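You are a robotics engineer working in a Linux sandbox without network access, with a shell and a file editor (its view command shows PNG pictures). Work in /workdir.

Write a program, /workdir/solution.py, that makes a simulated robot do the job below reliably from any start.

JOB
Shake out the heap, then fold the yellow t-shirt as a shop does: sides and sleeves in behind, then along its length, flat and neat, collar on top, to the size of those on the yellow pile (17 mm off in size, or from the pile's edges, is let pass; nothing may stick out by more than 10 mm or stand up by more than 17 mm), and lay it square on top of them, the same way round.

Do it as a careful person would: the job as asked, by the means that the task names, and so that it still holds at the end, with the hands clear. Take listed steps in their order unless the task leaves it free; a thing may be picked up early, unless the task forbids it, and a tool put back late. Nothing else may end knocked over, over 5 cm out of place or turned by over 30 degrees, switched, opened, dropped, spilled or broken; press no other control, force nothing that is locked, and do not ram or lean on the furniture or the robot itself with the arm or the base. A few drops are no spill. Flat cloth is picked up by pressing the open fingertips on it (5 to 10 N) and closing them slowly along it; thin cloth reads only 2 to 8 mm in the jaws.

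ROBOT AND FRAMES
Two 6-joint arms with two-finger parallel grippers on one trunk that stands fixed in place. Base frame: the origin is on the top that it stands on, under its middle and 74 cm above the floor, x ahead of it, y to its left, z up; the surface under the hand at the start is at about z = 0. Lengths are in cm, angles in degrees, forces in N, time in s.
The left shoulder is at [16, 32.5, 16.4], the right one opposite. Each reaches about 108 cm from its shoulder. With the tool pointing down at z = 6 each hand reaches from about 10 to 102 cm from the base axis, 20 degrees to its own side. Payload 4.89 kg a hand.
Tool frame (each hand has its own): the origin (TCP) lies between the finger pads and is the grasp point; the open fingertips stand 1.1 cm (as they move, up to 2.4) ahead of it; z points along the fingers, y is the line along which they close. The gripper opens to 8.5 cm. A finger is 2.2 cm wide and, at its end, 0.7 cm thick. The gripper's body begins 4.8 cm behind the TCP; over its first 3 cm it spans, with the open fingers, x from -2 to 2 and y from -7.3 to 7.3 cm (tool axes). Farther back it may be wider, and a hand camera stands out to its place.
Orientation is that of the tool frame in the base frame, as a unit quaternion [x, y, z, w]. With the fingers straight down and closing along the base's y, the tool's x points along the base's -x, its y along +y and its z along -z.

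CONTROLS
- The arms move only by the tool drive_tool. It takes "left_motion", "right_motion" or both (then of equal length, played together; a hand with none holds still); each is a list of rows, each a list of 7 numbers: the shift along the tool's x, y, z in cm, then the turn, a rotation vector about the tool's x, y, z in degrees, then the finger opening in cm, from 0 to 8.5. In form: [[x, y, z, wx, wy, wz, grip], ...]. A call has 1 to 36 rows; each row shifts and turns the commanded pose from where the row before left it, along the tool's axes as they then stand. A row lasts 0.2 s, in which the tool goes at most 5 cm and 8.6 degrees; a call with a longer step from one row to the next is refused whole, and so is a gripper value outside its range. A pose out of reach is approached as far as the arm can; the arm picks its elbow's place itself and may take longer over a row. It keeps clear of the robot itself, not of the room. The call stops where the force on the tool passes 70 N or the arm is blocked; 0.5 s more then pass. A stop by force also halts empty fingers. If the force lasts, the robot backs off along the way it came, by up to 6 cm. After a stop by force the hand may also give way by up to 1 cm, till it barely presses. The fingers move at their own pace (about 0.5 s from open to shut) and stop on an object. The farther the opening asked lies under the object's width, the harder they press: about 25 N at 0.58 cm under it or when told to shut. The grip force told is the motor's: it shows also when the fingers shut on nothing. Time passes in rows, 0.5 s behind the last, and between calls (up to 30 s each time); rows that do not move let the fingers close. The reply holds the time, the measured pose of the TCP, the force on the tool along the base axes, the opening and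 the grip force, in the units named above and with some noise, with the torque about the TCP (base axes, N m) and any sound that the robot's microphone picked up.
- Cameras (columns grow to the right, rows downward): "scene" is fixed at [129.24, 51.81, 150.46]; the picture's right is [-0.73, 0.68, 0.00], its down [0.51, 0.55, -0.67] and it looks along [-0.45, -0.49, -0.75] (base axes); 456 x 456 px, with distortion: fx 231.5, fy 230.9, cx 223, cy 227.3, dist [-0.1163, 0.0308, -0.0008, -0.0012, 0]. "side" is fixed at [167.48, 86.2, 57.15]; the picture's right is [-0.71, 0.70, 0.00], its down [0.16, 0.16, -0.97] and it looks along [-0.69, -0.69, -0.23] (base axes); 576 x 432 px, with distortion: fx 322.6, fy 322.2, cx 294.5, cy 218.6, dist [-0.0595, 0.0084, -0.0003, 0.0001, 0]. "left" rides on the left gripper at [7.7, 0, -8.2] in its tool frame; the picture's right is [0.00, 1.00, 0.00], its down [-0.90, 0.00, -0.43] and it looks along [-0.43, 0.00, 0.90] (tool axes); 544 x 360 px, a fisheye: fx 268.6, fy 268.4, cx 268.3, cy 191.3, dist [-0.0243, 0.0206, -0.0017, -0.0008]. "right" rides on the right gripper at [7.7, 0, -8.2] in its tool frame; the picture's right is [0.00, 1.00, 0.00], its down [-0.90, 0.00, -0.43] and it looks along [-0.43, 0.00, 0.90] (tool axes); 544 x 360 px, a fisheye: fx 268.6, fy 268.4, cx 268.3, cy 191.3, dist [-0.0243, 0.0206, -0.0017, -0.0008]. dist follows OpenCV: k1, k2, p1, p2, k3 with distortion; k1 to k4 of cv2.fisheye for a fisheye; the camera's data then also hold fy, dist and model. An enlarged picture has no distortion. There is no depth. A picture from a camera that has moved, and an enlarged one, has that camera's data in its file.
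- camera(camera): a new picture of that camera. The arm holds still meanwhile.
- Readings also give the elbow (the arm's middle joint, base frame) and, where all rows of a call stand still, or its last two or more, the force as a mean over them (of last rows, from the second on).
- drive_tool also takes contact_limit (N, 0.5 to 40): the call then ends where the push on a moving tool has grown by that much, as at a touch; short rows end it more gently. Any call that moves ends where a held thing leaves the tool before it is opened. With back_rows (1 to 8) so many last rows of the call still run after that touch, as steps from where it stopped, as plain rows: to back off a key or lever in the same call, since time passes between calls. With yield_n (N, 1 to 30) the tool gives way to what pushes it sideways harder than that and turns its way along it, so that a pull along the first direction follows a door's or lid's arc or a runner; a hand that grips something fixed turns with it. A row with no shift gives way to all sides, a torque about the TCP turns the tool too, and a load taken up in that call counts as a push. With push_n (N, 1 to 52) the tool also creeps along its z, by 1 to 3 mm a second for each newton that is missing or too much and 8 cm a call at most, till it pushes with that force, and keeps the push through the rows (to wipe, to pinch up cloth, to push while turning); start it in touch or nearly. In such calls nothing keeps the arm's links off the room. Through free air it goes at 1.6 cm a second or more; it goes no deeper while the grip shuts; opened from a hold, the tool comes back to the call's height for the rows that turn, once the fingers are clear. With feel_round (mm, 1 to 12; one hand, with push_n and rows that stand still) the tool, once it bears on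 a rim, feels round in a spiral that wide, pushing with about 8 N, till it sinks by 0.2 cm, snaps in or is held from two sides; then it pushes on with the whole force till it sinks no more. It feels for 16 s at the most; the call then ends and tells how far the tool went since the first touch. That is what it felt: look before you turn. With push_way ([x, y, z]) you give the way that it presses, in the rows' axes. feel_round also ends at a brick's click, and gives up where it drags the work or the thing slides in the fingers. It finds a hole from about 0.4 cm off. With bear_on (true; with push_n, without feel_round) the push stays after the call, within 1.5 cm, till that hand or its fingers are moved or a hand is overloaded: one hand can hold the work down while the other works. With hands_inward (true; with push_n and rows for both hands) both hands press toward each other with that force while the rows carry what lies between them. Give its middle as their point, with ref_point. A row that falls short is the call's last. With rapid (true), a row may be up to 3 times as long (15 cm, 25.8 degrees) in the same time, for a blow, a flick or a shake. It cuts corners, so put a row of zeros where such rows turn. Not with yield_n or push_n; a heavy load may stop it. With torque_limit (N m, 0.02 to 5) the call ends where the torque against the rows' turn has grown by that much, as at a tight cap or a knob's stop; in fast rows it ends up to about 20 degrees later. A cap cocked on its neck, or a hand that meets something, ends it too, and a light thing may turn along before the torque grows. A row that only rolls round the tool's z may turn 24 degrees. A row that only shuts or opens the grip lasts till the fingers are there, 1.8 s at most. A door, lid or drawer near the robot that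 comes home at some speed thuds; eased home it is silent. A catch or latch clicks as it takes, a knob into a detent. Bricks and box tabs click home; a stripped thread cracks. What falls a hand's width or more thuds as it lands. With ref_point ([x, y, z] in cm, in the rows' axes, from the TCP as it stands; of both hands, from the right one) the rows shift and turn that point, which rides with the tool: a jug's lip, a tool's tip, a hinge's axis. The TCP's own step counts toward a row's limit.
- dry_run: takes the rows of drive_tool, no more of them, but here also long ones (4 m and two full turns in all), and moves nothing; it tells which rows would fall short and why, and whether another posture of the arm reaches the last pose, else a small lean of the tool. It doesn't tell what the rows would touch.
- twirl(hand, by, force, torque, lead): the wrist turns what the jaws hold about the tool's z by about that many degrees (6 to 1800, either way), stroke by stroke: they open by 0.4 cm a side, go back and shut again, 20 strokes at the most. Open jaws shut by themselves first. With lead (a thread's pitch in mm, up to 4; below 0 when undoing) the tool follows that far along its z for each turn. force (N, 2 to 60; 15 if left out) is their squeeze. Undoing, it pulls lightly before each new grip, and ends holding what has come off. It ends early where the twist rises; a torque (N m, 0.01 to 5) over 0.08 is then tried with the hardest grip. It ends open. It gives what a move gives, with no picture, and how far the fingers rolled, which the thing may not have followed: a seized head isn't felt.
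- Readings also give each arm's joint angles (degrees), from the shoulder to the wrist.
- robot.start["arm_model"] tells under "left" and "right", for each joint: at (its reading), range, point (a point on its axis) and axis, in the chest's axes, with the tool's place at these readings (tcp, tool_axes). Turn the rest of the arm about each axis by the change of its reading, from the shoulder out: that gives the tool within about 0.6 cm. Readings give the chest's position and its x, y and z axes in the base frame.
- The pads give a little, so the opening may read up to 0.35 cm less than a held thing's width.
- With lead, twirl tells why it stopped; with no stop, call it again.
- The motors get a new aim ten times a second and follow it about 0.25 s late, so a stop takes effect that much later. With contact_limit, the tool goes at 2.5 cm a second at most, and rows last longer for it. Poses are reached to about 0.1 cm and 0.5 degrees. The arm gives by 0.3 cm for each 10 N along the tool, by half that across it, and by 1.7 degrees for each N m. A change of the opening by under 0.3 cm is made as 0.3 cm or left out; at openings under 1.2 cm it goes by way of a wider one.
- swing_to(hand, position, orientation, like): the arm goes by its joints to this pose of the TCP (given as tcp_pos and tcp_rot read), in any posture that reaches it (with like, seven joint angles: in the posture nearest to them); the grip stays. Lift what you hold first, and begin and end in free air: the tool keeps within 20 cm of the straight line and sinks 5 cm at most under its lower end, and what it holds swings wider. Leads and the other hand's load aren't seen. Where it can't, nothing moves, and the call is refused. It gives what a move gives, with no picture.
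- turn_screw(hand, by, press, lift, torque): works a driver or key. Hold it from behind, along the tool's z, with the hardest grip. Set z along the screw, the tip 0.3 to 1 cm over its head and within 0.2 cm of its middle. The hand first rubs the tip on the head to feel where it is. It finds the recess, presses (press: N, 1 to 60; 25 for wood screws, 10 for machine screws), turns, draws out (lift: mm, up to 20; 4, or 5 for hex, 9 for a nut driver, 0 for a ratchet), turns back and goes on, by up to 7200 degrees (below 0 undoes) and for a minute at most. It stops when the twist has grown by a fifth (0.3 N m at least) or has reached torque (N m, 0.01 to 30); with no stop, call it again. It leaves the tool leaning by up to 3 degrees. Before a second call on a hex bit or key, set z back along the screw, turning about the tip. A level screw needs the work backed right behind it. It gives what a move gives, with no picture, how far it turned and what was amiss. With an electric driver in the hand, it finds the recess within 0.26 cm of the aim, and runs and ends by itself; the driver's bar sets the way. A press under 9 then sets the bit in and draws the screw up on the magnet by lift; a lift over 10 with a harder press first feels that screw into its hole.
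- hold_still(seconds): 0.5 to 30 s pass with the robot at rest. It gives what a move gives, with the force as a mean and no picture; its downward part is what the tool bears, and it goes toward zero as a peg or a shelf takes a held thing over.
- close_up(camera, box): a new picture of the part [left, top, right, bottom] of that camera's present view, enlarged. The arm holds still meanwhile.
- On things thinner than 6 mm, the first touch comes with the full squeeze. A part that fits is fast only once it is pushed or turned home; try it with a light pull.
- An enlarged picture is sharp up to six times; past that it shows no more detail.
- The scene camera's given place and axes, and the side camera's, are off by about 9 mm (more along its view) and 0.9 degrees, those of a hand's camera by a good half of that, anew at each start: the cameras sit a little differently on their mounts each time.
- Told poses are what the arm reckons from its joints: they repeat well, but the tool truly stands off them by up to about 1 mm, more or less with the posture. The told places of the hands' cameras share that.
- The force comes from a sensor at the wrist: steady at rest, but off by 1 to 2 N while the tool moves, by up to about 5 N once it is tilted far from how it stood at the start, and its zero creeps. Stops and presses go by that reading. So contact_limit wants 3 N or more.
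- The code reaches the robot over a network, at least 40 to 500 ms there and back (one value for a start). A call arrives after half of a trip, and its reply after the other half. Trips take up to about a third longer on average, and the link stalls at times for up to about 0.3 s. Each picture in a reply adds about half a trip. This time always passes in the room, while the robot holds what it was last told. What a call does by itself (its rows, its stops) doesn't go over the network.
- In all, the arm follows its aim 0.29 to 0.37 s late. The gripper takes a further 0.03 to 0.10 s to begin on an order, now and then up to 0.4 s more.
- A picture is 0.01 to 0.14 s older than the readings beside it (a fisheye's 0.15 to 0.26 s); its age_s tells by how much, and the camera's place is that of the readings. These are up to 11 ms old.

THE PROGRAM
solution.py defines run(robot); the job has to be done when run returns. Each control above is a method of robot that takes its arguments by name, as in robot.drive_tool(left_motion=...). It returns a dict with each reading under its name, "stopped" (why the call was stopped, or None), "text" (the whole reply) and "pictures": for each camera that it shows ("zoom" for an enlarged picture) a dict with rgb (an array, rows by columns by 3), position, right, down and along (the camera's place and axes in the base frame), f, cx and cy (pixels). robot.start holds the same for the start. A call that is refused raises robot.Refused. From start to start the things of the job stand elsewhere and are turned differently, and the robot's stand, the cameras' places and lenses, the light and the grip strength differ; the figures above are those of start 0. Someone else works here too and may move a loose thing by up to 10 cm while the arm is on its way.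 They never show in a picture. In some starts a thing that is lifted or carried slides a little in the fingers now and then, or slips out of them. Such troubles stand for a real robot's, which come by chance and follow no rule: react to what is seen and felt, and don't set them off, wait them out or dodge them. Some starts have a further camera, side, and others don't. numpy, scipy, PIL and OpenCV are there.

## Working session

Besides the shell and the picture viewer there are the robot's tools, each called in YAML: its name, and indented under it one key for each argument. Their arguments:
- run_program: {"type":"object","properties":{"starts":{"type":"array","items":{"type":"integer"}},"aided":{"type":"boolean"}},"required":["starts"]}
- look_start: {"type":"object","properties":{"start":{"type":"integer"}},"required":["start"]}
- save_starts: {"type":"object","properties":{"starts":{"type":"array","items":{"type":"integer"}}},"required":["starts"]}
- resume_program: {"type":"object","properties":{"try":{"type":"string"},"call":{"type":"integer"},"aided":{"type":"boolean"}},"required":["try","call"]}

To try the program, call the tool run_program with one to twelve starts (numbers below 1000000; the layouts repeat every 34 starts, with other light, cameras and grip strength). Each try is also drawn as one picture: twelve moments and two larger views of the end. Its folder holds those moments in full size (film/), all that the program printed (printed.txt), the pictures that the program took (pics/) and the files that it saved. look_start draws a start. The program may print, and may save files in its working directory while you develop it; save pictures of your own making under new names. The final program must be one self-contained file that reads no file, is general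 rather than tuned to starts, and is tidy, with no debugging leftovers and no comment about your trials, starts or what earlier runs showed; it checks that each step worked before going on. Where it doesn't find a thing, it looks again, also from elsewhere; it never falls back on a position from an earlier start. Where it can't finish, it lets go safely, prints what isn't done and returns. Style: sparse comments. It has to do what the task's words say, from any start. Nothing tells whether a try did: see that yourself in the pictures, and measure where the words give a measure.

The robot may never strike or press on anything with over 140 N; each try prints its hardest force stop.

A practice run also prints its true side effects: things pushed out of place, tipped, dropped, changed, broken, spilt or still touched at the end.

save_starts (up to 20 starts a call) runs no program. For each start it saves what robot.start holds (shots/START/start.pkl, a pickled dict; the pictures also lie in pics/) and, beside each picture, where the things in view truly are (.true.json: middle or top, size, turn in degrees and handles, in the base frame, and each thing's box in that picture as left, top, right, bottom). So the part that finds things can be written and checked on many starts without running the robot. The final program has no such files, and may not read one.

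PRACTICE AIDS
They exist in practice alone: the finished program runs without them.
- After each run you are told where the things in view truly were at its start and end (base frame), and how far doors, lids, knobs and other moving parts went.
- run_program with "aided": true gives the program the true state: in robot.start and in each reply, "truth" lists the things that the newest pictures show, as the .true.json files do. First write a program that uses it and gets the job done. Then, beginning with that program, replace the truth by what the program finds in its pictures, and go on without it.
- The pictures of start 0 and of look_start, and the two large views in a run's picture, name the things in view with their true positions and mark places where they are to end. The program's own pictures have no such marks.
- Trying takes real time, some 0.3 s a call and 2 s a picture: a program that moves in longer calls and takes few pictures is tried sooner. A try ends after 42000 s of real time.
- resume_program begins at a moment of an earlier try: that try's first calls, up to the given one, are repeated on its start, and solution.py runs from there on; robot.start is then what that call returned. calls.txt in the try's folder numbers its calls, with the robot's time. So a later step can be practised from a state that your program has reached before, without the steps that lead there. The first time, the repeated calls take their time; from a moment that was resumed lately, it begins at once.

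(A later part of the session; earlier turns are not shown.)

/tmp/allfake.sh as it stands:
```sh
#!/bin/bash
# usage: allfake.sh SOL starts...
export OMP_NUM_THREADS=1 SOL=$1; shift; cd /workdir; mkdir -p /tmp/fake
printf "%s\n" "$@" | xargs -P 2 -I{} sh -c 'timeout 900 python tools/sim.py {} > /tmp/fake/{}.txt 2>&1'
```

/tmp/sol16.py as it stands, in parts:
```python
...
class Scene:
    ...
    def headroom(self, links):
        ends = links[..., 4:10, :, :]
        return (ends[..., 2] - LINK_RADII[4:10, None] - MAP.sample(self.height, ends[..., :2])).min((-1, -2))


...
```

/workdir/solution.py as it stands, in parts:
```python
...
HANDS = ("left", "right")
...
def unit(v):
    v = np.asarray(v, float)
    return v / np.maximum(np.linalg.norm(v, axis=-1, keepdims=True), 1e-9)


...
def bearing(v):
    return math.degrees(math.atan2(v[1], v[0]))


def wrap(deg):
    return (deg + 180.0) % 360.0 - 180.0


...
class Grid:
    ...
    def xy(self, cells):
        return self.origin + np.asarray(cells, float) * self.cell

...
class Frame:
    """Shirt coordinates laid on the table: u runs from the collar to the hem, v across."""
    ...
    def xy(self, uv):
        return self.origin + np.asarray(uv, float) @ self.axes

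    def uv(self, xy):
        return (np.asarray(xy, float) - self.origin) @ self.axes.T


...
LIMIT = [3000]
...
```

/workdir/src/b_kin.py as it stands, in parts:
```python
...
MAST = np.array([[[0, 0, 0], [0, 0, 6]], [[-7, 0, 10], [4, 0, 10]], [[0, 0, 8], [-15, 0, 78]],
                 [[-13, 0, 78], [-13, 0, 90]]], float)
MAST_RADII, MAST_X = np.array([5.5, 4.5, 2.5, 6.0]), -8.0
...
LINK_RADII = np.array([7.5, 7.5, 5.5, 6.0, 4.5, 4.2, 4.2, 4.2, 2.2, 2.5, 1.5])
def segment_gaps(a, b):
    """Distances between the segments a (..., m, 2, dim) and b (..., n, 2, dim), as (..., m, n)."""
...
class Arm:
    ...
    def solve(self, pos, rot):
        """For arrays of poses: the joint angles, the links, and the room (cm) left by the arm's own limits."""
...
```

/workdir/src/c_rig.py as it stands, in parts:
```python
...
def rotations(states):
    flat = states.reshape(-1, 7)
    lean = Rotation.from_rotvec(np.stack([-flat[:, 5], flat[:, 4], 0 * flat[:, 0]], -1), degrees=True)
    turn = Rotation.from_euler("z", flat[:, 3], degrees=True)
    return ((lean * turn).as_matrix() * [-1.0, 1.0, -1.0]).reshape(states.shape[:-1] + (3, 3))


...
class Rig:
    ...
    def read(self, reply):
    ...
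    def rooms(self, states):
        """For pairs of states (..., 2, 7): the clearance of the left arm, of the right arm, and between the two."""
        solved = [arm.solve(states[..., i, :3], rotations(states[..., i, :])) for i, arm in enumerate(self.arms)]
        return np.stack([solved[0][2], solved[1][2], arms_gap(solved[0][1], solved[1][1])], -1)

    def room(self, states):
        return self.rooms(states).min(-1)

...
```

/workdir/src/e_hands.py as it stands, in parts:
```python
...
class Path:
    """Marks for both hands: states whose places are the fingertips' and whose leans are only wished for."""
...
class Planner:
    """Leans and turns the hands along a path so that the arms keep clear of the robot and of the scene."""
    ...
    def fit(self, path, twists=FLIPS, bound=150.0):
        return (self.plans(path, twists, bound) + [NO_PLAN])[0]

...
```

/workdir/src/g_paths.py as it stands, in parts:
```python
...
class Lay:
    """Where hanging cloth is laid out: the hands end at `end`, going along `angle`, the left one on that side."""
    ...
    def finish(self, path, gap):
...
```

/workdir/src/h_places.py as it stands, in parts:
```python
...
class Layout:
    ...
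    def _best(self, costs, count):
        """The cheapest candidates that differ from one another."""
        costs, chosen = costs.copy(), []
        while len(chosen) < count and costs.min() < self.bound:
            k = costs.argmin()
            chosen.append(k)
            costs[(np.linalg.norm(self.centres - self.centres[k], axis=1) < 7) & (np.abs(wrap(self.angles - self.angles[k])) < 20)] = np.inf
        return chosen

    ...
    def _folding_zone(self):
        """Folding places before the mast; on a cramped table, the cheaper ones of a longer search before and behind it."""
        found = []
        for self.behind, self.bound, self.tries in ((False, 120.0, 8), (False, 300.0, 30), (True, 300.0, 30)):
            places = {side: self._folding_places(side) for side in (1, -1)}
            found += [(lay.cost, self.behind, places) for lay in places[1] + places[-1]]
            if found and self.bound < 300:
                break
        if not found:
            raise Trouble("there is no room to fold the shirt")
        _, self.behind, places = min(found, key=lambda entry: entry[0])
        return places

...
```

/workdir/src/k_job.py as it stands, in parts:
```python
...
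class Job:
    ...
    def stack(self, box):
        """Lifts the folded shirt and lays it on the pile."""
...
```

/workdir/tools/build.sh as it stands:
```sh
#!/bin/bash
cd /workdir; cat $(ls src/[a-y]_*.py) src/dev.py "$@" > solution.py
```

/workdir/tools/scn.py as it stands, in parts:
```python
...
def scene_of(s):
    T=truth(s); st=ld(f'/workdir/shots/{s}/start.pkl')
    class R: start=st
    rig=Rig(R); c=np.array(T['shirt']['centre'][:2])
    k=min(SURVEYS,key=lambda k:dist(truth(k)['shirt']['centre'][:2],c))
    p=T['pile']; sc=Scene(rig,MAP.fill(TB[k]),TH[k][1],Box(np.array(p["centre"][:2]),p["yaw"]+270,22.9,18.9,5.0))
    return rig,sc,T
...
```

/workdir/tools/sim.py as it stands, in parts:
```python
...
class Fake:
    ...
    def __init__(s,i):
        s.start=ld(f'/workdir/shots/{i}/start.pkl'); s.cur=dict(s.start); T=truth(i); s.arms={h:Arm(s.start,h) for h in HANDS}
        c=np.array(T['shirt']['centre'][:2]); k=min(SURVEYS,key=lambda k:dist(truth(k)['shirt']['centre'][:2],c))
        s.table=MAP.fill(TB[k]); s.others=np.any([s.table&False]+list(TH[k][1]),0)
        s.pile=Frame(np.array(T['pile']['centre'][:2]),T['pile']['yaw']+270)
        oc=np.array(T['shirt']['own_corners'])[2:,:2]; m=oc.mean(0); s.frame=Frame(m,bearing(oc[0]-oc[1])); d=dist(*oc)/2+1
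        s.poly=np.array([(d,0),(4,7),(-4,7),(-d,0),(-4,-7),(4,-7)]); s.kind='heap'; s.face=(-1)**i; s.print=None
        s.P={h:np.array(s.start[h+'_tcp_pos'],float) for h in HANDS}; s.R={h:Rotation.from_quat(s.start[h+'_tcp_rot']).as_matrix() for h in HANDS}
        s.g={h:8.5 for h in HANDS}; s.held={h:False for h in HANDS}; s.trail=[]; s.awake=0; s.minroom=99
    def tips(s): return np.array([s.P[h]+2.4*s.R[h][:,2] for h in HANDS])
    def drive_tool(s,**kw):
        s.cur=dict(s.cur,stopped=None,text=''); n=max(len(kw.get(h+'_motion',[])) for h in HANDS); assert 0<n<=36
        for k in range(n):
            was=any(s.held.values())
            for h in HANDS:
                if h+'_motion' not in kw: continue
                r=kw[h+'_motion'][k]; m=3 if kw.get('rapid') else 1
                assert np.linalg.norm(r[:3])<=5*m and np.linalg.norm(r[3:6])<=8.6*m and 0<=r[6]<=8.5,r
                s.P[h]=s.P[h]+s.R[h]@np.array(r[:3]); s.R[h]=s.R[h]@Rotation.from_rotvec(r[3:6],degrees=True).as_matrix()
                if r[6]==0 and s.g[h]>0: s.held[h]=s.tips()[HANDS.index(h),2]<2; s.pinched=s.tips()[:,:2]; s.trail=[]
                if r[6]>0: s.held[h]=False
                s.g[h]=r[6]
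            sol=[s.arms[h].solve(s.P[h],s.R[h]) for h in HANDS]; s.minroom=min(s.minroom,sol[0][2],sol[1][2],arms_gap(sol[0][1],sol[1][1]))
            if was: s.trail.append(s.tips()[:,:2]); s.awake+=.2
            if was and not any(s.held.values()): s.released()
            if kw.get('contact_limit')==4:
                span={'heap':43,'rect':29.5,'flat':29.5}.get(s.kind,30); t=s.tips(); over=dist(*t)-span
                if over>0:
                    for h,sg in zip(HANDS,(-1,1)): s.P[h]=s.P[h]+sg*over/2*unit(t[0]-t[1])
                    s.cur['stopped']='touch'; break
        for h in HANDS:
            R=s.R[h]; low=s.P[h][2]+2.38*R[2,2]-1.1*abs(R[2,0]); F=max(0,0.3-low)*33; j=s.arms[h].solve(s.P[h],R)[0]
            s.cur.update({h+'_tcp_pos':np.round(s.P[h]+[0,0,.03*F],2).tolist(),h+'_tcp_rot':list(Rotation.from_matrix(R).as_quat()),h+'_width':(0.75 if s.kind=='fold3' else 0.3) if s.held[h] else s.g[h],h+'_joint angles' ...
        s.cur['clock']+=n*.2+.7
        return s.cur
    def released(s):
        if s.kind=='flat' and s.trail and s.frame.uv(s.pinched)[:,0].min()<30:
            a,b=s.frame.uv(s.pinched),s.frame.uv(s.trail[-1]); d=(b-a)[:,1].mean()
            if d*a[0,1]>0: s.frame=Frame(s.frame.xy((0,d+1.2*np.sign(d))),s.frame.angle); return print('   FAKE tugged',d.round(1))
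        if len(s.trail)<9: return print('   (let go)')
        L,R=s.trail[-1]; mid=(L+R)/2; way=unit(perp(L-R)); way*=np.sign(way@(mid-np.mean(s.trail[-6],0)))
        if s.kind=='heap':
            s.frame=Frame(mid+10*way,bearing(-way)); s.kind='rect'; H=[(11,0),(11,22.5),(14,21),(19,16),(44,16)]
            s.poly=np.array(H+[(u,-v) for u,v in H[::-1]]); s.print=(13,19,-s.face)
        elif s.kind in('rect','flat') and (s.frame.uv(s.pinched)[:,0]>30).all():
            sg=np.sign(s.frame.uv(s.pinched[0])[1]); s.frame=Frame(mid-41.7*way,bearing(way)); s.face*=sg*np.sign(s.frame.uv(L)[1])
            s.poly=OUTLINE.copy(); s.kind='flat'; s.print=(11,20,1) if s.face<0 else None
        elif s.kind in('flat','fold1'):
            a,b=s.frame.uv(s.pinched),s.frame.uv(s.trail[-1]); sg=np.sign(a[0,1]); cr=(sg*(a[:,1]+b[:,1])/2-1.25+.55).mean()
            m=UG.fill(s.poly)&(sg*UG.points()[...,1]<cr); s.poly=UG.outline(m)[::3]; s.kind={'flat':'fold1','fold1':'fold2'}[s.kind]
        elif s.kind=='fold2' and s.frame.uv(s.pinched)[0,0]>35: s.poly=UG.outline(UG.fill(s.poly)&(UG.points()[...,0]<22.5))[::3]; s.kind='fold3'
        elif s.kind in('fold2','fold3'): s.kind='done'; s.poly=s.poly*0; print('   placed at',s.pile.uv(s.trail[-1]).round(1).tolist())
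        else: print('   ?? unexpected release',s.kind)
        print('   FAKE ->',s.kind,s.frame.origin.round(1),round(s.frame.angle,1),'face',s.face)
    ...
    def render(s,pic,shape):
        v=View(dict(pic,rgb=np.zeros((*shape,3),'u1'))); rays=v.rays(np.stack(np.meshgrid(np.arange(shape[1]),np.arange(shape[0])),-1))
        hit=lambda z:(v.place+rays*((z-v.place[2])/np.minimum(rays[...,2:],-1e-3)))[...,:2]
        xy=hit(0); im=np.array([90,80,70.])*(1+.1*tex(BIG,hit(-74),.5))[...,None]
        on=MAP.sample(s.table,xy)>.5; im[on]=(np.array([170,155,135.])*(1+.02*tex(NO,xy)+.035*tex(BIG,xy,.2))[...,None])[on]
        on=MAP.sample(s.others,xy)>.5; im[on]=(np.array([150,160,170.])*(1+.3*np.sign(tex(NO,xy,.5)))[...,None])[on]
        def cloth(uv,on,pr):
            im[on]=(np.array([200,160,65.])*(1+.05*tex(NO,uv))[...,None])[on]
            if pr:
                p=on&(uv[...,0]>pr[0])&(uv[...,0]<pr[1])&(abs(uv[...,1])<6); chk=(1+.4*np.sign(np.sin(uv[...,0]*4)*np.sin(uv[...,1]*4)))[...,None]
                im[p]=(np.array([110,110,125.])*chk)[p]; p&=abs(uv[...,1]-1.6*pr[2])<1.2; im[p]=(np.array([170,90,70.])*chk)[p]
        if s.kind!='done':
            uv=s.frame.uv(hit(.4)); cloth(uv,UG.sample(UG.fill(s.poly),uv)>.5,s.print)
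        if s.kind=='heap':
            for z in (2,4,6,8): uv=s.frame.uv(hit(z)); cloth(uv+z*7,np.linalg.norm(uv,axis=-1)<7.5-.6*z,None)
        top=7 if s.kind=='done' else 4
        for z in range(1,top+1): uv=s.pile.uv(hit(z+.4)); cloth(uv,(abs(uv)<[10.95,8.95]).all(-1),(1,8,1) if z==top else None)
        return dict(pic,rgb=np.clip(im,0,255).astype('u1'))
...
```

```bash
cd /workdir; export OMP_NUM_THREADS=1; cat > /tmp/d1.py <<'EOF'
exec(open('/workdir/tools/scn.py').read())
s=int(sys.argv[1]); rig,sc,T=scene_of(s); P=Planner(rig,sc)
def breakdown(path,plan):
    marks=np.array(path.marks); out=[]
    for i in (0,1):
        st=plan.states[:,i]; _,links,room=rig.arms[i].solve(st[:,:3],rotations(st))
        tops=np.stack([marks[:,0,:3],marks[:,:,:3].mean(1),marks[:,1,:3]],1)
        cur=(segment_gaps(links[:,:4],np.stack([tops,tops*[1,1,0]],2))-LINK_RADII[:4,None]).min(-1)
        print('  arm',i,'room',room.round(0),'head',(sc.headroom(links)+2.5).min().round(1),'curtain',cur.min(-1).round(0),cur.argmin(-1),'lean',np.linalg.norm(st[:,4:6],axis=1).round(0))
    print('  gap',rig.rooms(plan.states)[:,2].round(0),'mast',(segment_gaps(marks[:, None, :, :2], MAST[:3, :, :2]) - MAST_RADII[:3]).min((-1, -2)).round(0))
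for end,a,side,gap in eval(sys.argv[2]):
    lay=Lay(np.array(end,float),a,side,0); path=lay.finish(Path(),gap); plan=P.fit(path,bound=300)
    print(end,a,side,'top',lay.top,'cost',plan.cost)
    if plan.states is not None: breakdown(path,plan)
EOF
python /tmp/d1.py 28 "[((-8,3),-90,-1,43),((7,1),-105,-1,43),((-1,41),135,-1,43),((19,26),105,1,43),((25,20),90,1,43),((25,26),90,1,43),((25,26),90,-1,43),((22,28),105,-1,43),((30,-1),-75,1,28.5),((30,-1),-75,-1,28.5)]"
```

```text
(-8, 3) -90 -1 top [-8. 50.] cost 43.55709505665087
  arm 0 room [ 6.  6.  6.  7.  9. 12. 15. 14. 11.  8.  8.  7.  7.] head 8.9 curtain [ 2.  2.  2.  0.  1.  5. 11. 18. 25. 32. 32. 36. 37.] [1 1 1 0 0 0 0 0 0 0 0 0 0] lean [42. 39. 42. 32. 22. 16. 15. 15. 15. 15. 15. 15. 16.]
  arm 1 room [ 6.  7.  6.  6.  6. 12. 15. 15.  9.  7.  7.  7.  7.] head 7.3 curtain [56. 56. 56. 52. 49. 50. 50. 45. 39. 32. 32. 29. 26.] [3 3 3 3 3 3 2 1 1 1 1 1 1] lean [58. 47. 58. 39. 25. 18. 16. 15. 15. 15. 15. 15. 15.]
  gap [ 6.  7.  6.  7.  8.  9. 10. 13. 19. 26. 26. 26. 26.] mast [44. 44. 44. 38. 32. 26. 19. 12.  4. -2. -2. -5. -4.]
(7, 1) -105 -1 top [19.16 46.4 ] cost 65.50548294572272
  arm 0 room [ 4.  4.  4.  7.  7.  7. 10. 12.  8.  6.  7.  7.  6.] head 8.3 curtain [-3. -3. -3. -1.  3.  6. 12. 19. 26. 33. 33. 36. 37.] [1 1 1 1 1 1 1 1 0 0 0 0 0] lean [34. 34. 34. 36. 30. 25. 20. 15. 15. 15. 20. 21. 25.]
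  arm 1 room [ 7.  8.  7.  6.  9. 14. 15. 15. 15. 15. 15. 15. 16.] head 9.1 curtain [55. 55. 55. 51. 49. 50. 48. 42. 35. 28. 28. 25. 22.] [3 3 3 3 3 3 2 1 1 1 1 1 1] lean [46. 36. 46. 27. 18. 14. 11. 10. 10. 10. 10. 10. 10.]
  gap [10.  8. 10. 13. 20. 28. 29. 30. 29. 26. 27. 25. 24.] mast [44. 44. 44. 38. 32. 26. 19. 12.  4. -3. -3. -5. -4.]
(-1, 41) 135 -1 top [32.23  7.77] cost 50.7930271578241
  arm 0 room [15. 17. 15. 16. 16. 14.  6.  5.  4.  5.  5.  6.  7.] head 2.4 curtain [25. 25. 25. 18. 10.  3.  2.  1. -1. -0. -0.  2.  3.] [1 1 1 1 1 1 1 1 0 0 0 0 0] lean [15. 15. 15. 15. 21. 27. 47. 41. 46. 39. 39. 32. 29.]
  arm 1 room [ 6.  6.  6.  8. 10.  8.  7.  6.  6.  6.  6.  6.  6.] head 6.3 curtain [28. 28. 28. 31. 34. 37. 41. 48. 55. 58. 58. 59. 58.] [1 1 1 1 1 1 1 2 2 2 2 3 3] lean [18. 18. 18. 11.  5.  5. 18. 15. 11. 21. 25. 29. 29.]
  gap [21. 23. 21. 20. 14.  6.  6.  7.  8.  7.  7.  7.  7.] mast [11. 11. 11.  5.  0.  1.  5. 11. 17. 23. 23. 26. 27.]
(19, 26) 105 1 top [ 31.16 -19.4 ] cost 104.6076762118064
  arm 0 room [10. 12. 10. 11.  9.  8.  5.  4.  6.  6.  7.  7.  6.] head 7.8 curtain [50. 52. 50. 50. 46. 40. 32. 25. 20. 13. 13. 10.  9.] [3 3 3 2 1 1 1 1 0 0 0 0 0] lean [15. 11. 15. 10. 10.  5.  7. 11.  7. 16. 21. 22. 21.]
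  arm 1 room [11. 11. 11. 12. 13. 14. 15. 15. 12.  8. 10. 12.  7.] head 6.0 curtain [ 3.  3.  3.  6. 11. 16. 23. 31. 39. 43. 44. 47. 44.] [1 1 1 1 1 2 2 2 2 2 2 2 3] lean [25. 25. 25. 20. 10.  0.  5. 10. 10. 16. 18. 29. 21.]
  gap [ 6.  6.  6.  6.  7.  8. 13. 19. 22. 21. 22. 22. 20.] mast [21. 21. 21. 15.  9.  3. -4.  1.  8. 15. 15. 18. 19.]
(25, 20) 90 1 top [ 25. -27.] cost 61.77126703053974
  arm 0 room [7. 7. 7. 6. 6. 6. 5. 3. 5. 6. 7. 6. 6.] head 6.7 curtain [47. 51. 50. 54. 47. 41. 33. 26. 22. 15. 15. 11. 10.] [3 3 3 2 1 1 1 1 1 0 0 0 0] lean [27. 27. 25. 21. 20. 10.  7. 10.  7. 18. 21. 28. 32.]
  arm 1 room [13. 14. 13. 14. 16. 16. 16. 17. 16. 14. 14. 11.  9.] head 8.9 curtain [ 1.  1.  1.  1.  5. 11. 19. 28. 38. 45. 45. 47. 44.] [1 1 1 1 1 1 1 1 1 2 2 3 3] lean [74. 78. 74. 68. 49. 32. 22. 16. 15. 15. 15. 15. 15.]
  gap [ 7.  6.  6.  5.  6.  8. 14. 23. 27. 24. 26. 27. 27.] mast [22. 22. 22. 16. 10.  4. -3.  1.  8. 15. 15. 18. 19.]
(25, 26) 90 1 top [ 25. -21.] cost 21.825389190771944
  arm 0 room [ 9.  9. 11.  8.  7.  6.  6.  6.  7.  6.  6.  5.  4.] head 4.7 curtain [47. 52. 49. 48. 42. 36. 27. 21. 16.  9.  9.  5.  4.] [3 2 3 1 1 1 1 1 0 0 0 0 0] lean [10. 16. 16. 10.  5.  0.  5.  5. 14. 29. 32. 40. 51.]
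  arm 1 room [ 8.  8.  8. 10. 11. 12. 14. 16. 15. 10. 10.  7.  8.] head 9.1 curtain [ 2.  2.  2.  7. 13. 19. 27. 35. 44. 47. 47. 46. 46.] [1 1 1 1 1 1 1 1 2 3 3 3 3] lean [39. 39. 35. 18.  5.  5. 10. 10. 10. 10. 10. 10. 11.]
  gap [ 7.  6.  6.  7.  8. 12. 17. 23. 25. 24. 26. 23. 20.] mast [16. 16. 16. 10.  4. -2. -0.  7. 14. 21. 21. 24. 25.]
(25, 26) 90 -1 top [ 25. -21.] cost inf
(22, 28) 105 -1 top [ 34.16 -17.4 ] cost 76.8169637427704
  arm 0 room [ 6. 11.  6.  9. 16. 17. 18. 16. 16. 14. 14. 12. 13.] head 3.1 curtain [38. 41. 38. 36. 34. 27. 18. 12. 11. 11. 11. 10.  8.] [3 3 3 3 1 1 1 1 1 1 1 0 1] lean [21. 16. 21. 14. 14. 18. 29. 49. 36. 27. 47. 50. 46.]
  arm 1 room [ 7.  7.  7. 10. 12.  6.  5.  5.  5.  3.  4.  3.  5.] head 7.7 curtain [11. 11. 11. 16. 22. 27. 33. 42. 50. 56. 57. 57. 59.] [1 1 1 1 1 1 1 1 0 2 0 3 2] lean [11. 11. 11.  7.  7.  5. 18. 20. 28. 27. 20. 25. 21.]
  gap [29. 29. 29. 26. 24. 20. 12.  4.  4.  4.  3.  3.  3.] mast [20. 20. 20. 14.  8.  3. -1.  4. 10. 17. 17. 20. 21.]
(30, -1) -75 1 top [17.84 44.4 ] cost 68.37685517180633
  arm 0 room [ 8.  7.  8.  7.  9.  9. 13. 14. 16. 16. 16. 16. 16.] head 9.1 curtain [-5. -5. -5. -4. -4.  2.  7. 15. 24. 33. 33. 37. 37.] [0 0 0 1 1 1 1 1 1 1 1 1 1] lean [ 7.  7.  5. 11. 29. 29. 11.  7. 10. 10. 10. 10. 10.]
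  arm 1 room [ 7. 10.  8. 16. 12. 10.  9.  8.  6.  5.  6.  7.  8.] head 5.0 curtain [49. 51. 51. 56. 58. 55. 49. 43. 37. 31. 31. 28. 27.] [3 3 3 3 2 2 1 1 1 0 0 0 0] lean [57. 49. 50. 36. 25. 21. 11.  7.  0. 11. 15. 16. 11.]
  gap [ 6.  4.  4.  5.  5.  6.  7.  9. 11. 12. 11. 12. 12.] mast [35. 35. 35. 30. 24. 19. 13.  8.  6.  9.  9. 11. 12.]
(30, -1) -75 -1 top [17.84 44.4 ] cost 57.77047780522905
  arm 0 room [ 6.  6.  6.  6.  7.  7. 11.  8.  5.  6.  6.  7.  8.] head 5.5 curtain [-5. -5. -5. -0.  5. 11. 17. 23. 31. 38. 38. 42. 43.] [1 1 1 0 0 1 1 1 1 1 1 1 1] lean [50. 50. 50. 45. 35. 21. 10.  0. 15. 20. 20. 16.  7.]
  arm 1 room [ 6.  7.  5.  6.  7.  8. 13. 12. 10.  7.  7.  7.  7.] head 8.7 curtain [46. 46. 46. 43. 40. 37. 37. 36. 32. 27. 27. 25. 23.] [3 3 3 3 3 3 2 2 1 1 1 1 1] lean [55. 45. 51. 35. 25. 16. 14. 11. 10. 15. 15. 11. 11.]
  gap [11. 12. 10. 21. 21. 21. 20. 16.  8.  7.  7.  7. 11.] mast [35. 35. 35. 30. 24. 19. 13.  8.  6.  9.  9. 11. 12.]
```

```bash
cd /workdir; export OMP_NUM_THREADS=1; python - <<'EOF'
def sub(f, a, b, n=1):
    s=open(f).read(); assert s.count(a)>=1, (f,a); assert n==0 or s.count(a)==n, (f,a,s.count(a)); open(f,'w').write(s.replace(a,b))
f='src/h_places.py'
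sub(f,'''            costs[(np.linalg.norm(self.centres - self.centres[k], axis=1) < 7) & (np.abs(wrap(self.angles - self.angles[k])) < 20)] = np.inf
''','''            costs[(np.linalg.norm(self.centres - self.centres[k], axis=1) < apart) & (np.abs(wrap(self.angles - self.angles[k])) < 3 * apart)] = np.inf
''')
sub(f,'''        costs, chosen = costs.copy(), []
''','''        costs, chosen, apart = costs.copy(), [], 7.0 if count < 20 else 3.0
''')
sub(f,'''(False, 300.0, 30), (True, 300.0, 30)''','''(False, 300.0, 45), (True, 300.0, 45)''')
f='tools/sim.py'
sub(f,'''s.held[h]=s.tips()[HANDS.index(h),2]<2; s.pinched=s.tips()[:,:2]; s.trail=[]''','''s.held[h]=s.tips()[HANDS.index(h),2]<2+s.ground(h); s.pinched=s.tips()[:,:2]; s.trail=[]''')
sub(f,'''            was=any(s.held.values())
''','''            was=any(s.held.values())
            if was: s.who=[i for i,h in enumerate(HANDS) if s.held[h]]
            if all(s.held.values()) and s.tips()[0,2]>40 and s.slips:
                s.slips-=1; s.held['right']=False; s.lost=True; print('   FAKE slip'); s.cur['stopped']='the thing left the tool'; break
''')
sub(f,'''s.awake=0; s.minroom=99''','''s.awake=0; s.minroom=99; s.slips=int(os.environ.get('SLIP',0)); s.bad=int(os.environ.get('BAD',0)); s.off=0
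    def ground(s,h): return (7 if s.kind=='done' else 4.5)*(abs(s.pile.uv(s.P[h][:2]+2.4*s.R[h][:2,2]))<[11,9]).all()*(s.kind=='done' and not any(s.held.values()))''')
sub(f,'''F=max(0,0.3-low)*33''','''F=max(0,0.3+s.ground(h)*(not s.trail)-low)*33''')
sub(f,'''    def released(s):
''','''    def released(s):
        s._released(); s.trail=[]
    def _released(s):
        if len(s.who)==1 and len(s.trail)>3:
            t=np.array(s.trail)[:,s.who[0]]
            if s.kind=='fold3':
                rear=t[0]-17*s.frame.axes[0]
                for p in t: rear=p+17*unit(rear-p)
                way=unit(t[-1]-rear); s.frame=Frame(t[-1]-19*way,bearing(way)); return print('   FAKE towed',s.frame.origin.round(1),round(s.frame.angle,1))
            way=unit(t[-1]-t[-6]); s.frame=Frame(t[-1]-20*way,bearing(way)); s.kind='line'; s.print=None
            s.poly=np.array([(21.5,0),(12,4),(-15,7),(-24,0),(-15,-6),(10,-5)]); return print('   FAKE line',s.frame.origin.round(1),round(s.frame.angle,1))
''')
sub(f,'''        if s.kind=='heap':
            s.frame=Frame(mid+10''','''        if s.kind in('heap','line') or s.kind=='rect' and not (s.frame.uv(s.pinched)[:,0]>30).all():
            s.frame=Frame(mid+10''')
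sub(f,'''span={'heap':43,''','''span={'heap':43,'line':43,''')
sub(f,'''        elif s.kind=='fold2' and s.frame.uv(s.pinched)[0,0]>35: s.poly''','''        elif s.kind=='fold2' and s.frame.uv(s.pinched)[0,0]>35: s.frame=Frame(s.frame.xy((max(0,s.frame.uv(np.array(s.trail)[:,0])[:,0].max()-s.frame.uv(s.pinched)[0,0]),0)),s.frame.angle); s.poly''')
sub(f,'''s.kind='done'; s.poly=s.poly*0;''','''s.kind='done'; s.poly=s.poly*0; s.off=3.0*(s.bad>0); s.bad-=1;''')
sub(f,'''uv=s.pile.uv(hit(z+.4)); cloth(''','''uv=s.pile.uv(hit(z+.4))-[-1.3*(z==7),s.off*(z>4)]*np.array([1,1]); cloth(''')
sub(f,'''(abs(uv)<[10.95,8.95]).all(-1),(1,8,1)''','''(abs(uv-[1.3*(z==7),0])<[10.95,8.95]).all(-1),(1,8,1)''')
EOF
tools/build.sh; cp solution.py /tmp/sol17.py; sed -i 's/timeout 900/timeout 2400/' /tmp/allfake.sh; cat >> /tmp/sol17.py <<'EOF'
LIMIT[0]=1e9
EOF
(SLIP=1 BAD=1 SOL=/tmp/sol17.py timeout 570 python tools/sim.py 2 > /tmp/o1.txt 2>&1 & SOL=/tmp/sol17.py nohup python tools/sim.py 12 28 > /tmp/o2.txt 2>&1 & wait %1); cut -c1-260 /tmp/o1.txt
```

```text
== start 2
start 2
calibration 3583 3228 2222 0.0003 [-0.    0.    0.   -0.   -0.   -0.    0.   -0.02  0.01  0.01  0.    0.  ]
table 267.0519526720047 [[-17.0, -71.0], [64.0, -71.0], [64.0, 48.0], [-17.0, 48.0]]
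yellow [([33.0, -47.5], np.float64(435.75)), ([34.6, -11.3], np.float64(201.25))] others [([51.0, 31.0], np.float64(587.0))]
as_pile 4.420039962977171 0.004737913608551025 1.0174173824521986 (18.0, 22.200000762939453) [([28.7, -48.8], np.float64(19.0))] 0.0
pile [ 33.35 -47.12] [180.    22.9   18.7    5.02   3.3 ]
layout False 120.0 {1: (np.float64(16.44669407874366), 6.0, 0.0), -1: (np.float64(99.73807812034154), 3.0, 4.0)} 
  folding {1: [([57.0, -5.0], 0, 1, np.float64(8.9)), ([45.0, -26.0], -75, 1, np.float64(16.8))], -1: [([38.0, -27.0], -90, -1, np.float64(21.5)), ([25.0, -24.0], -105, -1, np.float64(60.2)), ([20.0, -19.0], -105, -1, np.float64(66.3))]} 
  opening [([35.0, -24.0], -90, 1, np.float64(4.9)), ([36.0, 11.0], 75, -1, np.float64(5.9)), ([38.0, 14.0], 75, 1, np.float64(7.0)), ([34.0, -21.0], -105, -1, np.float64(7.9)), ([38.0, 7.0], 60, 1, np.float64(8.4)), ([38.0, 12.0], 90, -1, np.float64(8.6)), ([
  lines [([51.0, -23.0], -45, 1, np.float64(0.0)), ([53.0, -16.0], -45, 1, np.float64(0.0)), ([51.0, -23.0], -45, 1, np.float64(0.0)), ([60.0, -8.0], 0, 1, np.float64(0.0)), ([60.0, -15.0], 0, 1, np.float64(0.0)), ([60.0, -8.0], 0, 1, np.float64(0.0)), ([60.0,
shape [ 34.5 -11.2] area 212 cut 0.0 red []
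hem [  4.2 -35.5] 48.5 miss 1.59 red side 0.0
plan tips 13.7 (0, 0) lay [ 35. -24.] -90 1 pinch [[[29.8, -3.3, 2.4, -59.3, -5.1, 8.6, 0.0], [39.2, -19.1, 2.4, 120.7, 5.1, -8.6, 0.0]]]
   FAKE slip
AGAIN the shirt slipped out of a hand
Beginning again: the shirt slipped out of a hand
set down [ True False] [[43.5, 18.9, 42.4, -151.3, 11.6, -1.2, 0.0], [26.4, 9.7, 42.4, 28.7, -8.2, -6.4, 0.0]] [ 36. -26.] -75
   FAKE line [30.5 -6.9] -75.0
clear pile 0.0
shape [28.4  1.5] area 492 cut 0.052 red []
shape [27.   6.8] area 576 cut 0.055 red []
hem [66.5  7.3] 197.0 miss 0.83 red side 0.0
   armpits [np.float64(42.2), np.float64(40.4)]
plan tips 12.1 (180, 0) lay [ 35. -24.] -90 1 pinch [[[32.2, 8.5, 2.4, 95.3, -0.9, 10.0, 0.0], [35.2, -24.1, 2.4, 95.3, 0.9, -10.0, 0.0]]]
gap 42.1
   FAKE -> rect [ 35.  -34.5] 90.0 face 1
shape [34.9 -7.7] area 1108 cut 0.0 red [([36.6, -18.4], np.float64(12.8))]
hem [ 35.  -34.6] 90.0 miss 0.17 red side -3.144017346163288
   tucked 6.1 top 11.1 reach 21.9 -22.1
   armpits [np.float64(17.4), np.float64(17.8)]
plan hem 42.1 (0, 0) lay [57. -5.] 0 1 pinch [[[20.8, 8.3, 2.4, 0.0, -5.0, 0.0, 0.0], [49.0, 8.3, 2.5, 180.0, -20.0, 0.0, 0.0]]]
gap 28.6
   FAKE -> flat [15.  -5.4] -0.0 face 1.0
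shape [36.9 -5.4] area 1454 cut 0.0 red []
hem [15.  -5.5] 0.1 miss 0.02 red side 0.0
   tucked 0.0 top 0.1 reach 23.6 -23.6
sleeves [58, 59]
tugs {(): 200.0, (7, -7): np.float64(inf), (-7, 7): np.float64(inf), (4.5, -4.5): np.float64(-18.12460429175971), (-4.5, 4.5): np.float64(-8.212056137896361)}
   FAKE tugged 4.5
shape [37.   0.3] area 1455 cut 0.0 red []
sleeves [58, 58] [15.   0.4] -0.1 0.02 expected [15.   0.3]
   FAKE tugged -4.5
shape [36.9 -5.4] area 1451 cut 0.0 red []
sleeves [57, 59] [14.9 -5.5] 0.1 0.04 expected [15.  -5.3]
side 1 frame [14.9 -5.5] 0.1 edge [ 9.1 12.5 16.5 20.3 23.7 23.3 22.1 21.1 20.1 15.7 15.7 15.7 15.6 15.6
 15.6 15.6 15.6 15.6 15.6 15.6] [np.True_, np.True_]
fold [[10.7, 22.3], [42.4, 14.5]] 3.0 [[[57.4, 9.1, 2.5, -179.9, 15.0, 0.0, 0.0], [25.6, 16.8, 2.4, 0.1, 0.0, 0.0, 0.0]]] [[57.2, -1.5, 3.6, -179.9, 10.0, -30.0, 0.0], [25.7, -8.9, 3.8, 0.1, 0.0, -20.0, 0.0]]
   FAKE -> fold1 [15.  -5.4] -0.0 face 1.0
shape [37.  -9.5] area 1124 cut 0.0 red []
refit [np.float32(0.07), np.float32(0.92)]
side 1 frame [15.  -5.6] 0.0 edge [9.1 9.1 9.1 9.1 9.1 9.1 9.1 9.1 9.1 9.1 9.1 9.1 9.1 9.1 9.1 9.1 9.1 9.1
 9.1 9.1] [np.False_, np.False_]
side -1 frame [15.  -5.8] 0.0 edge [ 8.9 12.3 16.3 20.3 23.3 22.7 21.7 20.7 19.7 15.3 15.3 15.3 15.3 15.3
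 15.3 15.3 15.3 15.3 15.3 15.3] [np.True_, np.True_]
fold [[10.5, -21.9], [42.4, -14.2]] 1.8 [[[25.5, -27.6, 2.4, 0.0, 5.0, 0.0, 0.0], [57.4, -19.9, 2.4, 360.0, 5.0, -0.0, 0.0]]] [[24.9, -2.2, 4.0, 0.0, -10.0, 35.0, 0.0], [57.6, -10.1, 3.6, 360.0, 10.0, 30.0, 0.0]]
   FAKE -> fold2 [15.  -5.4] -0.0 face 1.0
shape [37.3 -5.6] area 808 cut 0.0 red []
refit [np.float32(0.03), np.float32(1.56)]
side -1 frame [14.9 -5.6] 0.0 edge [9.2 9.2 9.2 9.2 9.2 9.2 9.2 9.2 9.2 9.2 9.2 9.2 9.2 9.2 9.2 9.2 9.2 9.2
 9.2 9.2] [np.False_, np.False_]
strip [15.  -5.6] [-0.  43.8 18.4  0. ] [18.4 18.4 18.4 18.4 18.4 18.4 18.4 18.4 18.4 18.4 18.4 18.4 18.4 18.4
 18.4 18.4 18.4 18.4 18.4 18.4]
hem fold 3.2 [[[57.7, 1.9, 2.4, -90.0, -0.0, 10.0, 0.0], [57.7, -13.1, 2.4, 90.0, -0.0, -10.0, 0.0]]] [[19.3, 2.3, 4.4, -90.0, -25.0, 20.0, 0.0], [19.3, -12.5, 4.3, 90.0, -25.0, 5.0, 0.0]]
   FAKE -> fold3 [15.  -5.4] -0.0 face 1.0
shape [26.1 -5.6] area 408 cut 0.0 red []
box [15.1 -5.6] [-0.  22.2 18.4  0.  -0. ]
as_pile 4.406727030873299 0.0038608014583587646 1.0194949494949497 (18.0, 22.0) [([28.8, -48.6], np.float64(19.0))] 0.0
pile [ 33.35 -47.12] [180.    22.7   18.7    5.01   3.19]
stack [15.1 -5.6] [-0.  22.2 18.4] 16.3 [[[35.6, 1.9, 2.8, -90.0, 8.0, 10.0, 0.0], [35.6, -13.1, 2.8, 90.0, 8.0, -10.0, 0.0]]] [[27.0, -39.6, 8.8, -90.0, 35.0, 15.0, 0.0], [26.4, -53.3, 8.8, 90.0, 20.0, 20.0, 0.0]]
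   placed at [[8.2, -6.9], [8.3, 7.0]]
   FAKE -> done [15.  -5.4] -0.0 face 1.0
top covered 0.95 peak 2.40 jut 3.05 print [-1.49  3.5 ] [([30.3, -52.1], np.float64(22.3))]
AGAIN the shirt does not lie neatly on the pile
Beginning again: the shirt does not lie neatly on the pile
clear pile 0.9904761904761905
off the pile 6.0 [[[33.2, -46.7, 8.0, -75.0, -6.5, 24.1, 0.0], [42.0, -42.0, 30.4, 0.0, 10.0, 0.0, 8.5]]] [ 51. -23.]
   FAKE line [36.  -9.4] -45.0
clear pile 0.0
shape [30.2 -3.5] area 485 cut 0.052 red []
shape [24.7  2. ] area 598 cut 0.055 red []
hem [59.9 21.1] 226.9 miss 0.82 red side 0.0
   armpits [np.float64(42.2), np.float64(40.5)]
plan tips 19.8 (60, 180) lay [ 34. -21.] -105 -1 pinch [[[-6.3, 30.4, 2.4, 16.0, -28.8, -8.3, 0.0], [48.6, -22.1, 2.4, 316.0, 7.2, -7.0, 0.0]]]
gap 42.1
   FAKE -> rect [ 31.8 -31. ] 75.0 face 1.0
shape [38.8 -5.1] area 1113 cut 0.0 red [([37.5, -15.9], np.float64(14.2))]
hem [ 31.9 -31. ] 75.2 miss 0.16 red side -3.113605698396193
   tucked 6.0 top 11.0 reach 22.1 -22.2
   armpits [np.float64(17.6), np.float64(17.5)]
plan hem 10.4 (0, 0) lay [57. -5.] 0 1 pinch [[[29.3, 14.1, 2.4, -15.1, -9.7, 2.6, 0.0], [56.7, 6.7, 2.4, 164.9, 9.7, -2.6, 0.0]]]
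gap 28.6
   FAKE -> flat [15. -5.] 0.0 face 1.0
shape [37. -5.] area 1454 cut 0.0 red []
hem [15.  -5.1] 0.1 miss 0.02 red side 0.0
   tucked 0.0 top 0.1 reach 23.6 -23.6
sleeves [58, 59]
tugs {(): 200.0, (7, -7): np.float64(inf), (-7, 7): np.float64(22.132202857829114), (4.5, -4.5): np.float64(-11.255339827801116), (-4.5, 4.5): np.float64(-14.29208482433717)}
   FAKE tugged -4.5
shape [ 36.9 -10.7] area 1451 cut 0.0 red []
sleeves [59, 58] [ 14.9 -10.7] 0.0 0.0 expected [ 15.  -10.7]
   FAKE tugged 4.5
shape [36.9 -5. ] area 1455 cut 0.0 red []
sleeves [58, 58] [15. -5.] 0.0 0.0 expected [14.9 -5. ]
side 1 frame [15. -5.] 0.0 edge [ 9.2 12.8 16.4 20.6 23.6 23.2 22.  21.2 20.  15.6 15.6 15.6 15.6 15.6
 15.6 15.6 15.6 15.6 15.6 15.6] [np.True_, np.True_]
fold [[10.7, 22.2], [42.4, 14.5]] 3.4 [[[25.7, 17.2, 2.4, 0.0, -5.0, -0.0, 0.0], [57.6, 9.5, 2.5, 360.0, 20.0, 0.0, 0.0]]] [[26.1, -8.8, 3.6, 0.0, 5.0, -30.0, 0.0], [57.2, -1.1, 3.6, 360.0, 10.0, -30.0, 0.0]]
   FAKE -> fold1 [15. -5.] 0.0 face 1.0
shape [37. -9.] area 1121 cut 0.0 red []
refit [np.float32(0.11), np.float32(0.94)]
side 1 frame [14.9 -5.1] 0.0 edge [9.1 9.1 9.1 9.1 9.1 9.1 9.1 9.1 9.1 9.1 9.1 9.1 9.1 9.1 9.1 9.1 9.1 9.1
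 9.1 9.1] [np.False_, np.False_]
side -1 frame [14.9 -5.4] 0.0 edge [ 9.1 12.3 16.3 20.3 23.3 22.7 21.7 20.7 19.7 15.3 15.3 15.3 15.3 15.3
 15.3 15.3 15.1 15.3 15.3 15.3] [np.True_, np.True_]
fold [[10.6, -21.9], [42.4, -14.2]] 1.7 [[[25.6, -27.2, 2.4, 0.0, 5.0, 0.0, 0.0], [57.3, -19.5, 2.4, 360.0, 5.0, -0.0, 0.0]]] [[25.0, -1.8, 4.0, 0.0, -10.0, 35.0, 0.0], [57.5, -9.7, 3.6, 360.0, 10.0, 30.0, 0.0]]
   FAKE -> fold2 [15. -5.] 0.0 face 1.0
shape [37.2 -5.2] area 808 cut 0.0 red []
refit [np.float32(0.06), np.float32(1.59)]
side -1 frame [15.  -5.2] 0.0 edge [9.  9.2 9.2 9.2 9.2 9.2 9.2 9.2 9.2 9.2 9.2 9.2 9.2 9.2 9.2 9.2 9.2 9.2
 9.2 9.2] [np.False_, np.False_]
strip [15.1 -5.2] [-0.  43.8 18.4  0. ] [18.4 18.4 18.4 18.4 18.4 18.4 18.4 18.4 18.4 18.4 18.4 18.4 18.4 18.4
 18.4 18.4 18.4 18.4 18.4 18.4]
hem fold 3.3 [[[57.8, 2.3, 2.4, -90.0, -0.0, 10.0, 0.0], [57.8, -12.7, 2.4, 90.0, -0.0, -10.0, 0.0]]] [[19.0, 2.7, 4.4, -90.0, -25.0, 20.0, 0.0], [19.0, -12.0, 4.3, 90.0, -25.0, 5.0, 0.0]]
   FAKE -> fold3 [15. -5.] 0.0 face 1.0
shape [26.7 -5.2] area 408 cut 0.0 red []
box [15.1 -5.2] [-0.  22.2 18.4  0.  -0. ]
as_pile 4.401936575770378 0.003252953290939331 1.0193939393939395 (18.0, 22.0) [([28.8, -48.6], np.float64(19.0))] 0.0
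pile [ 33.35 -47.12] [180.   22.7  18.7   5.    3.2]
stack [15.1 -5.2] [-0.  22.2 18.4] 16.3 [[[35.6, 2.3, 2.8, -90.0, 8.0, 10.0, 0.0], [35.6, -12.7, 2.8, 90.0, 8.0, -10.0, 0.0]]] [[27.0, -39.6, 8.8, -90.0, 35.0, 15.0, 0.0], [26.4, -53.3, 8.8, 90.0, 20.0, 20.0, 0.0]]
   placed at [[8.2, -6.9], [8.3, 7.0]]
   FAKE -> done [15. -5.] 0.0 face 1.0
top covered 1.00 peak 2.42 jut 0.05 print [-1.36  0.48] [([30.2, -49.1], np.float64(22.7))]
== end 2 done clock 502 awake 102 minroom 3.0 cpu 301
```

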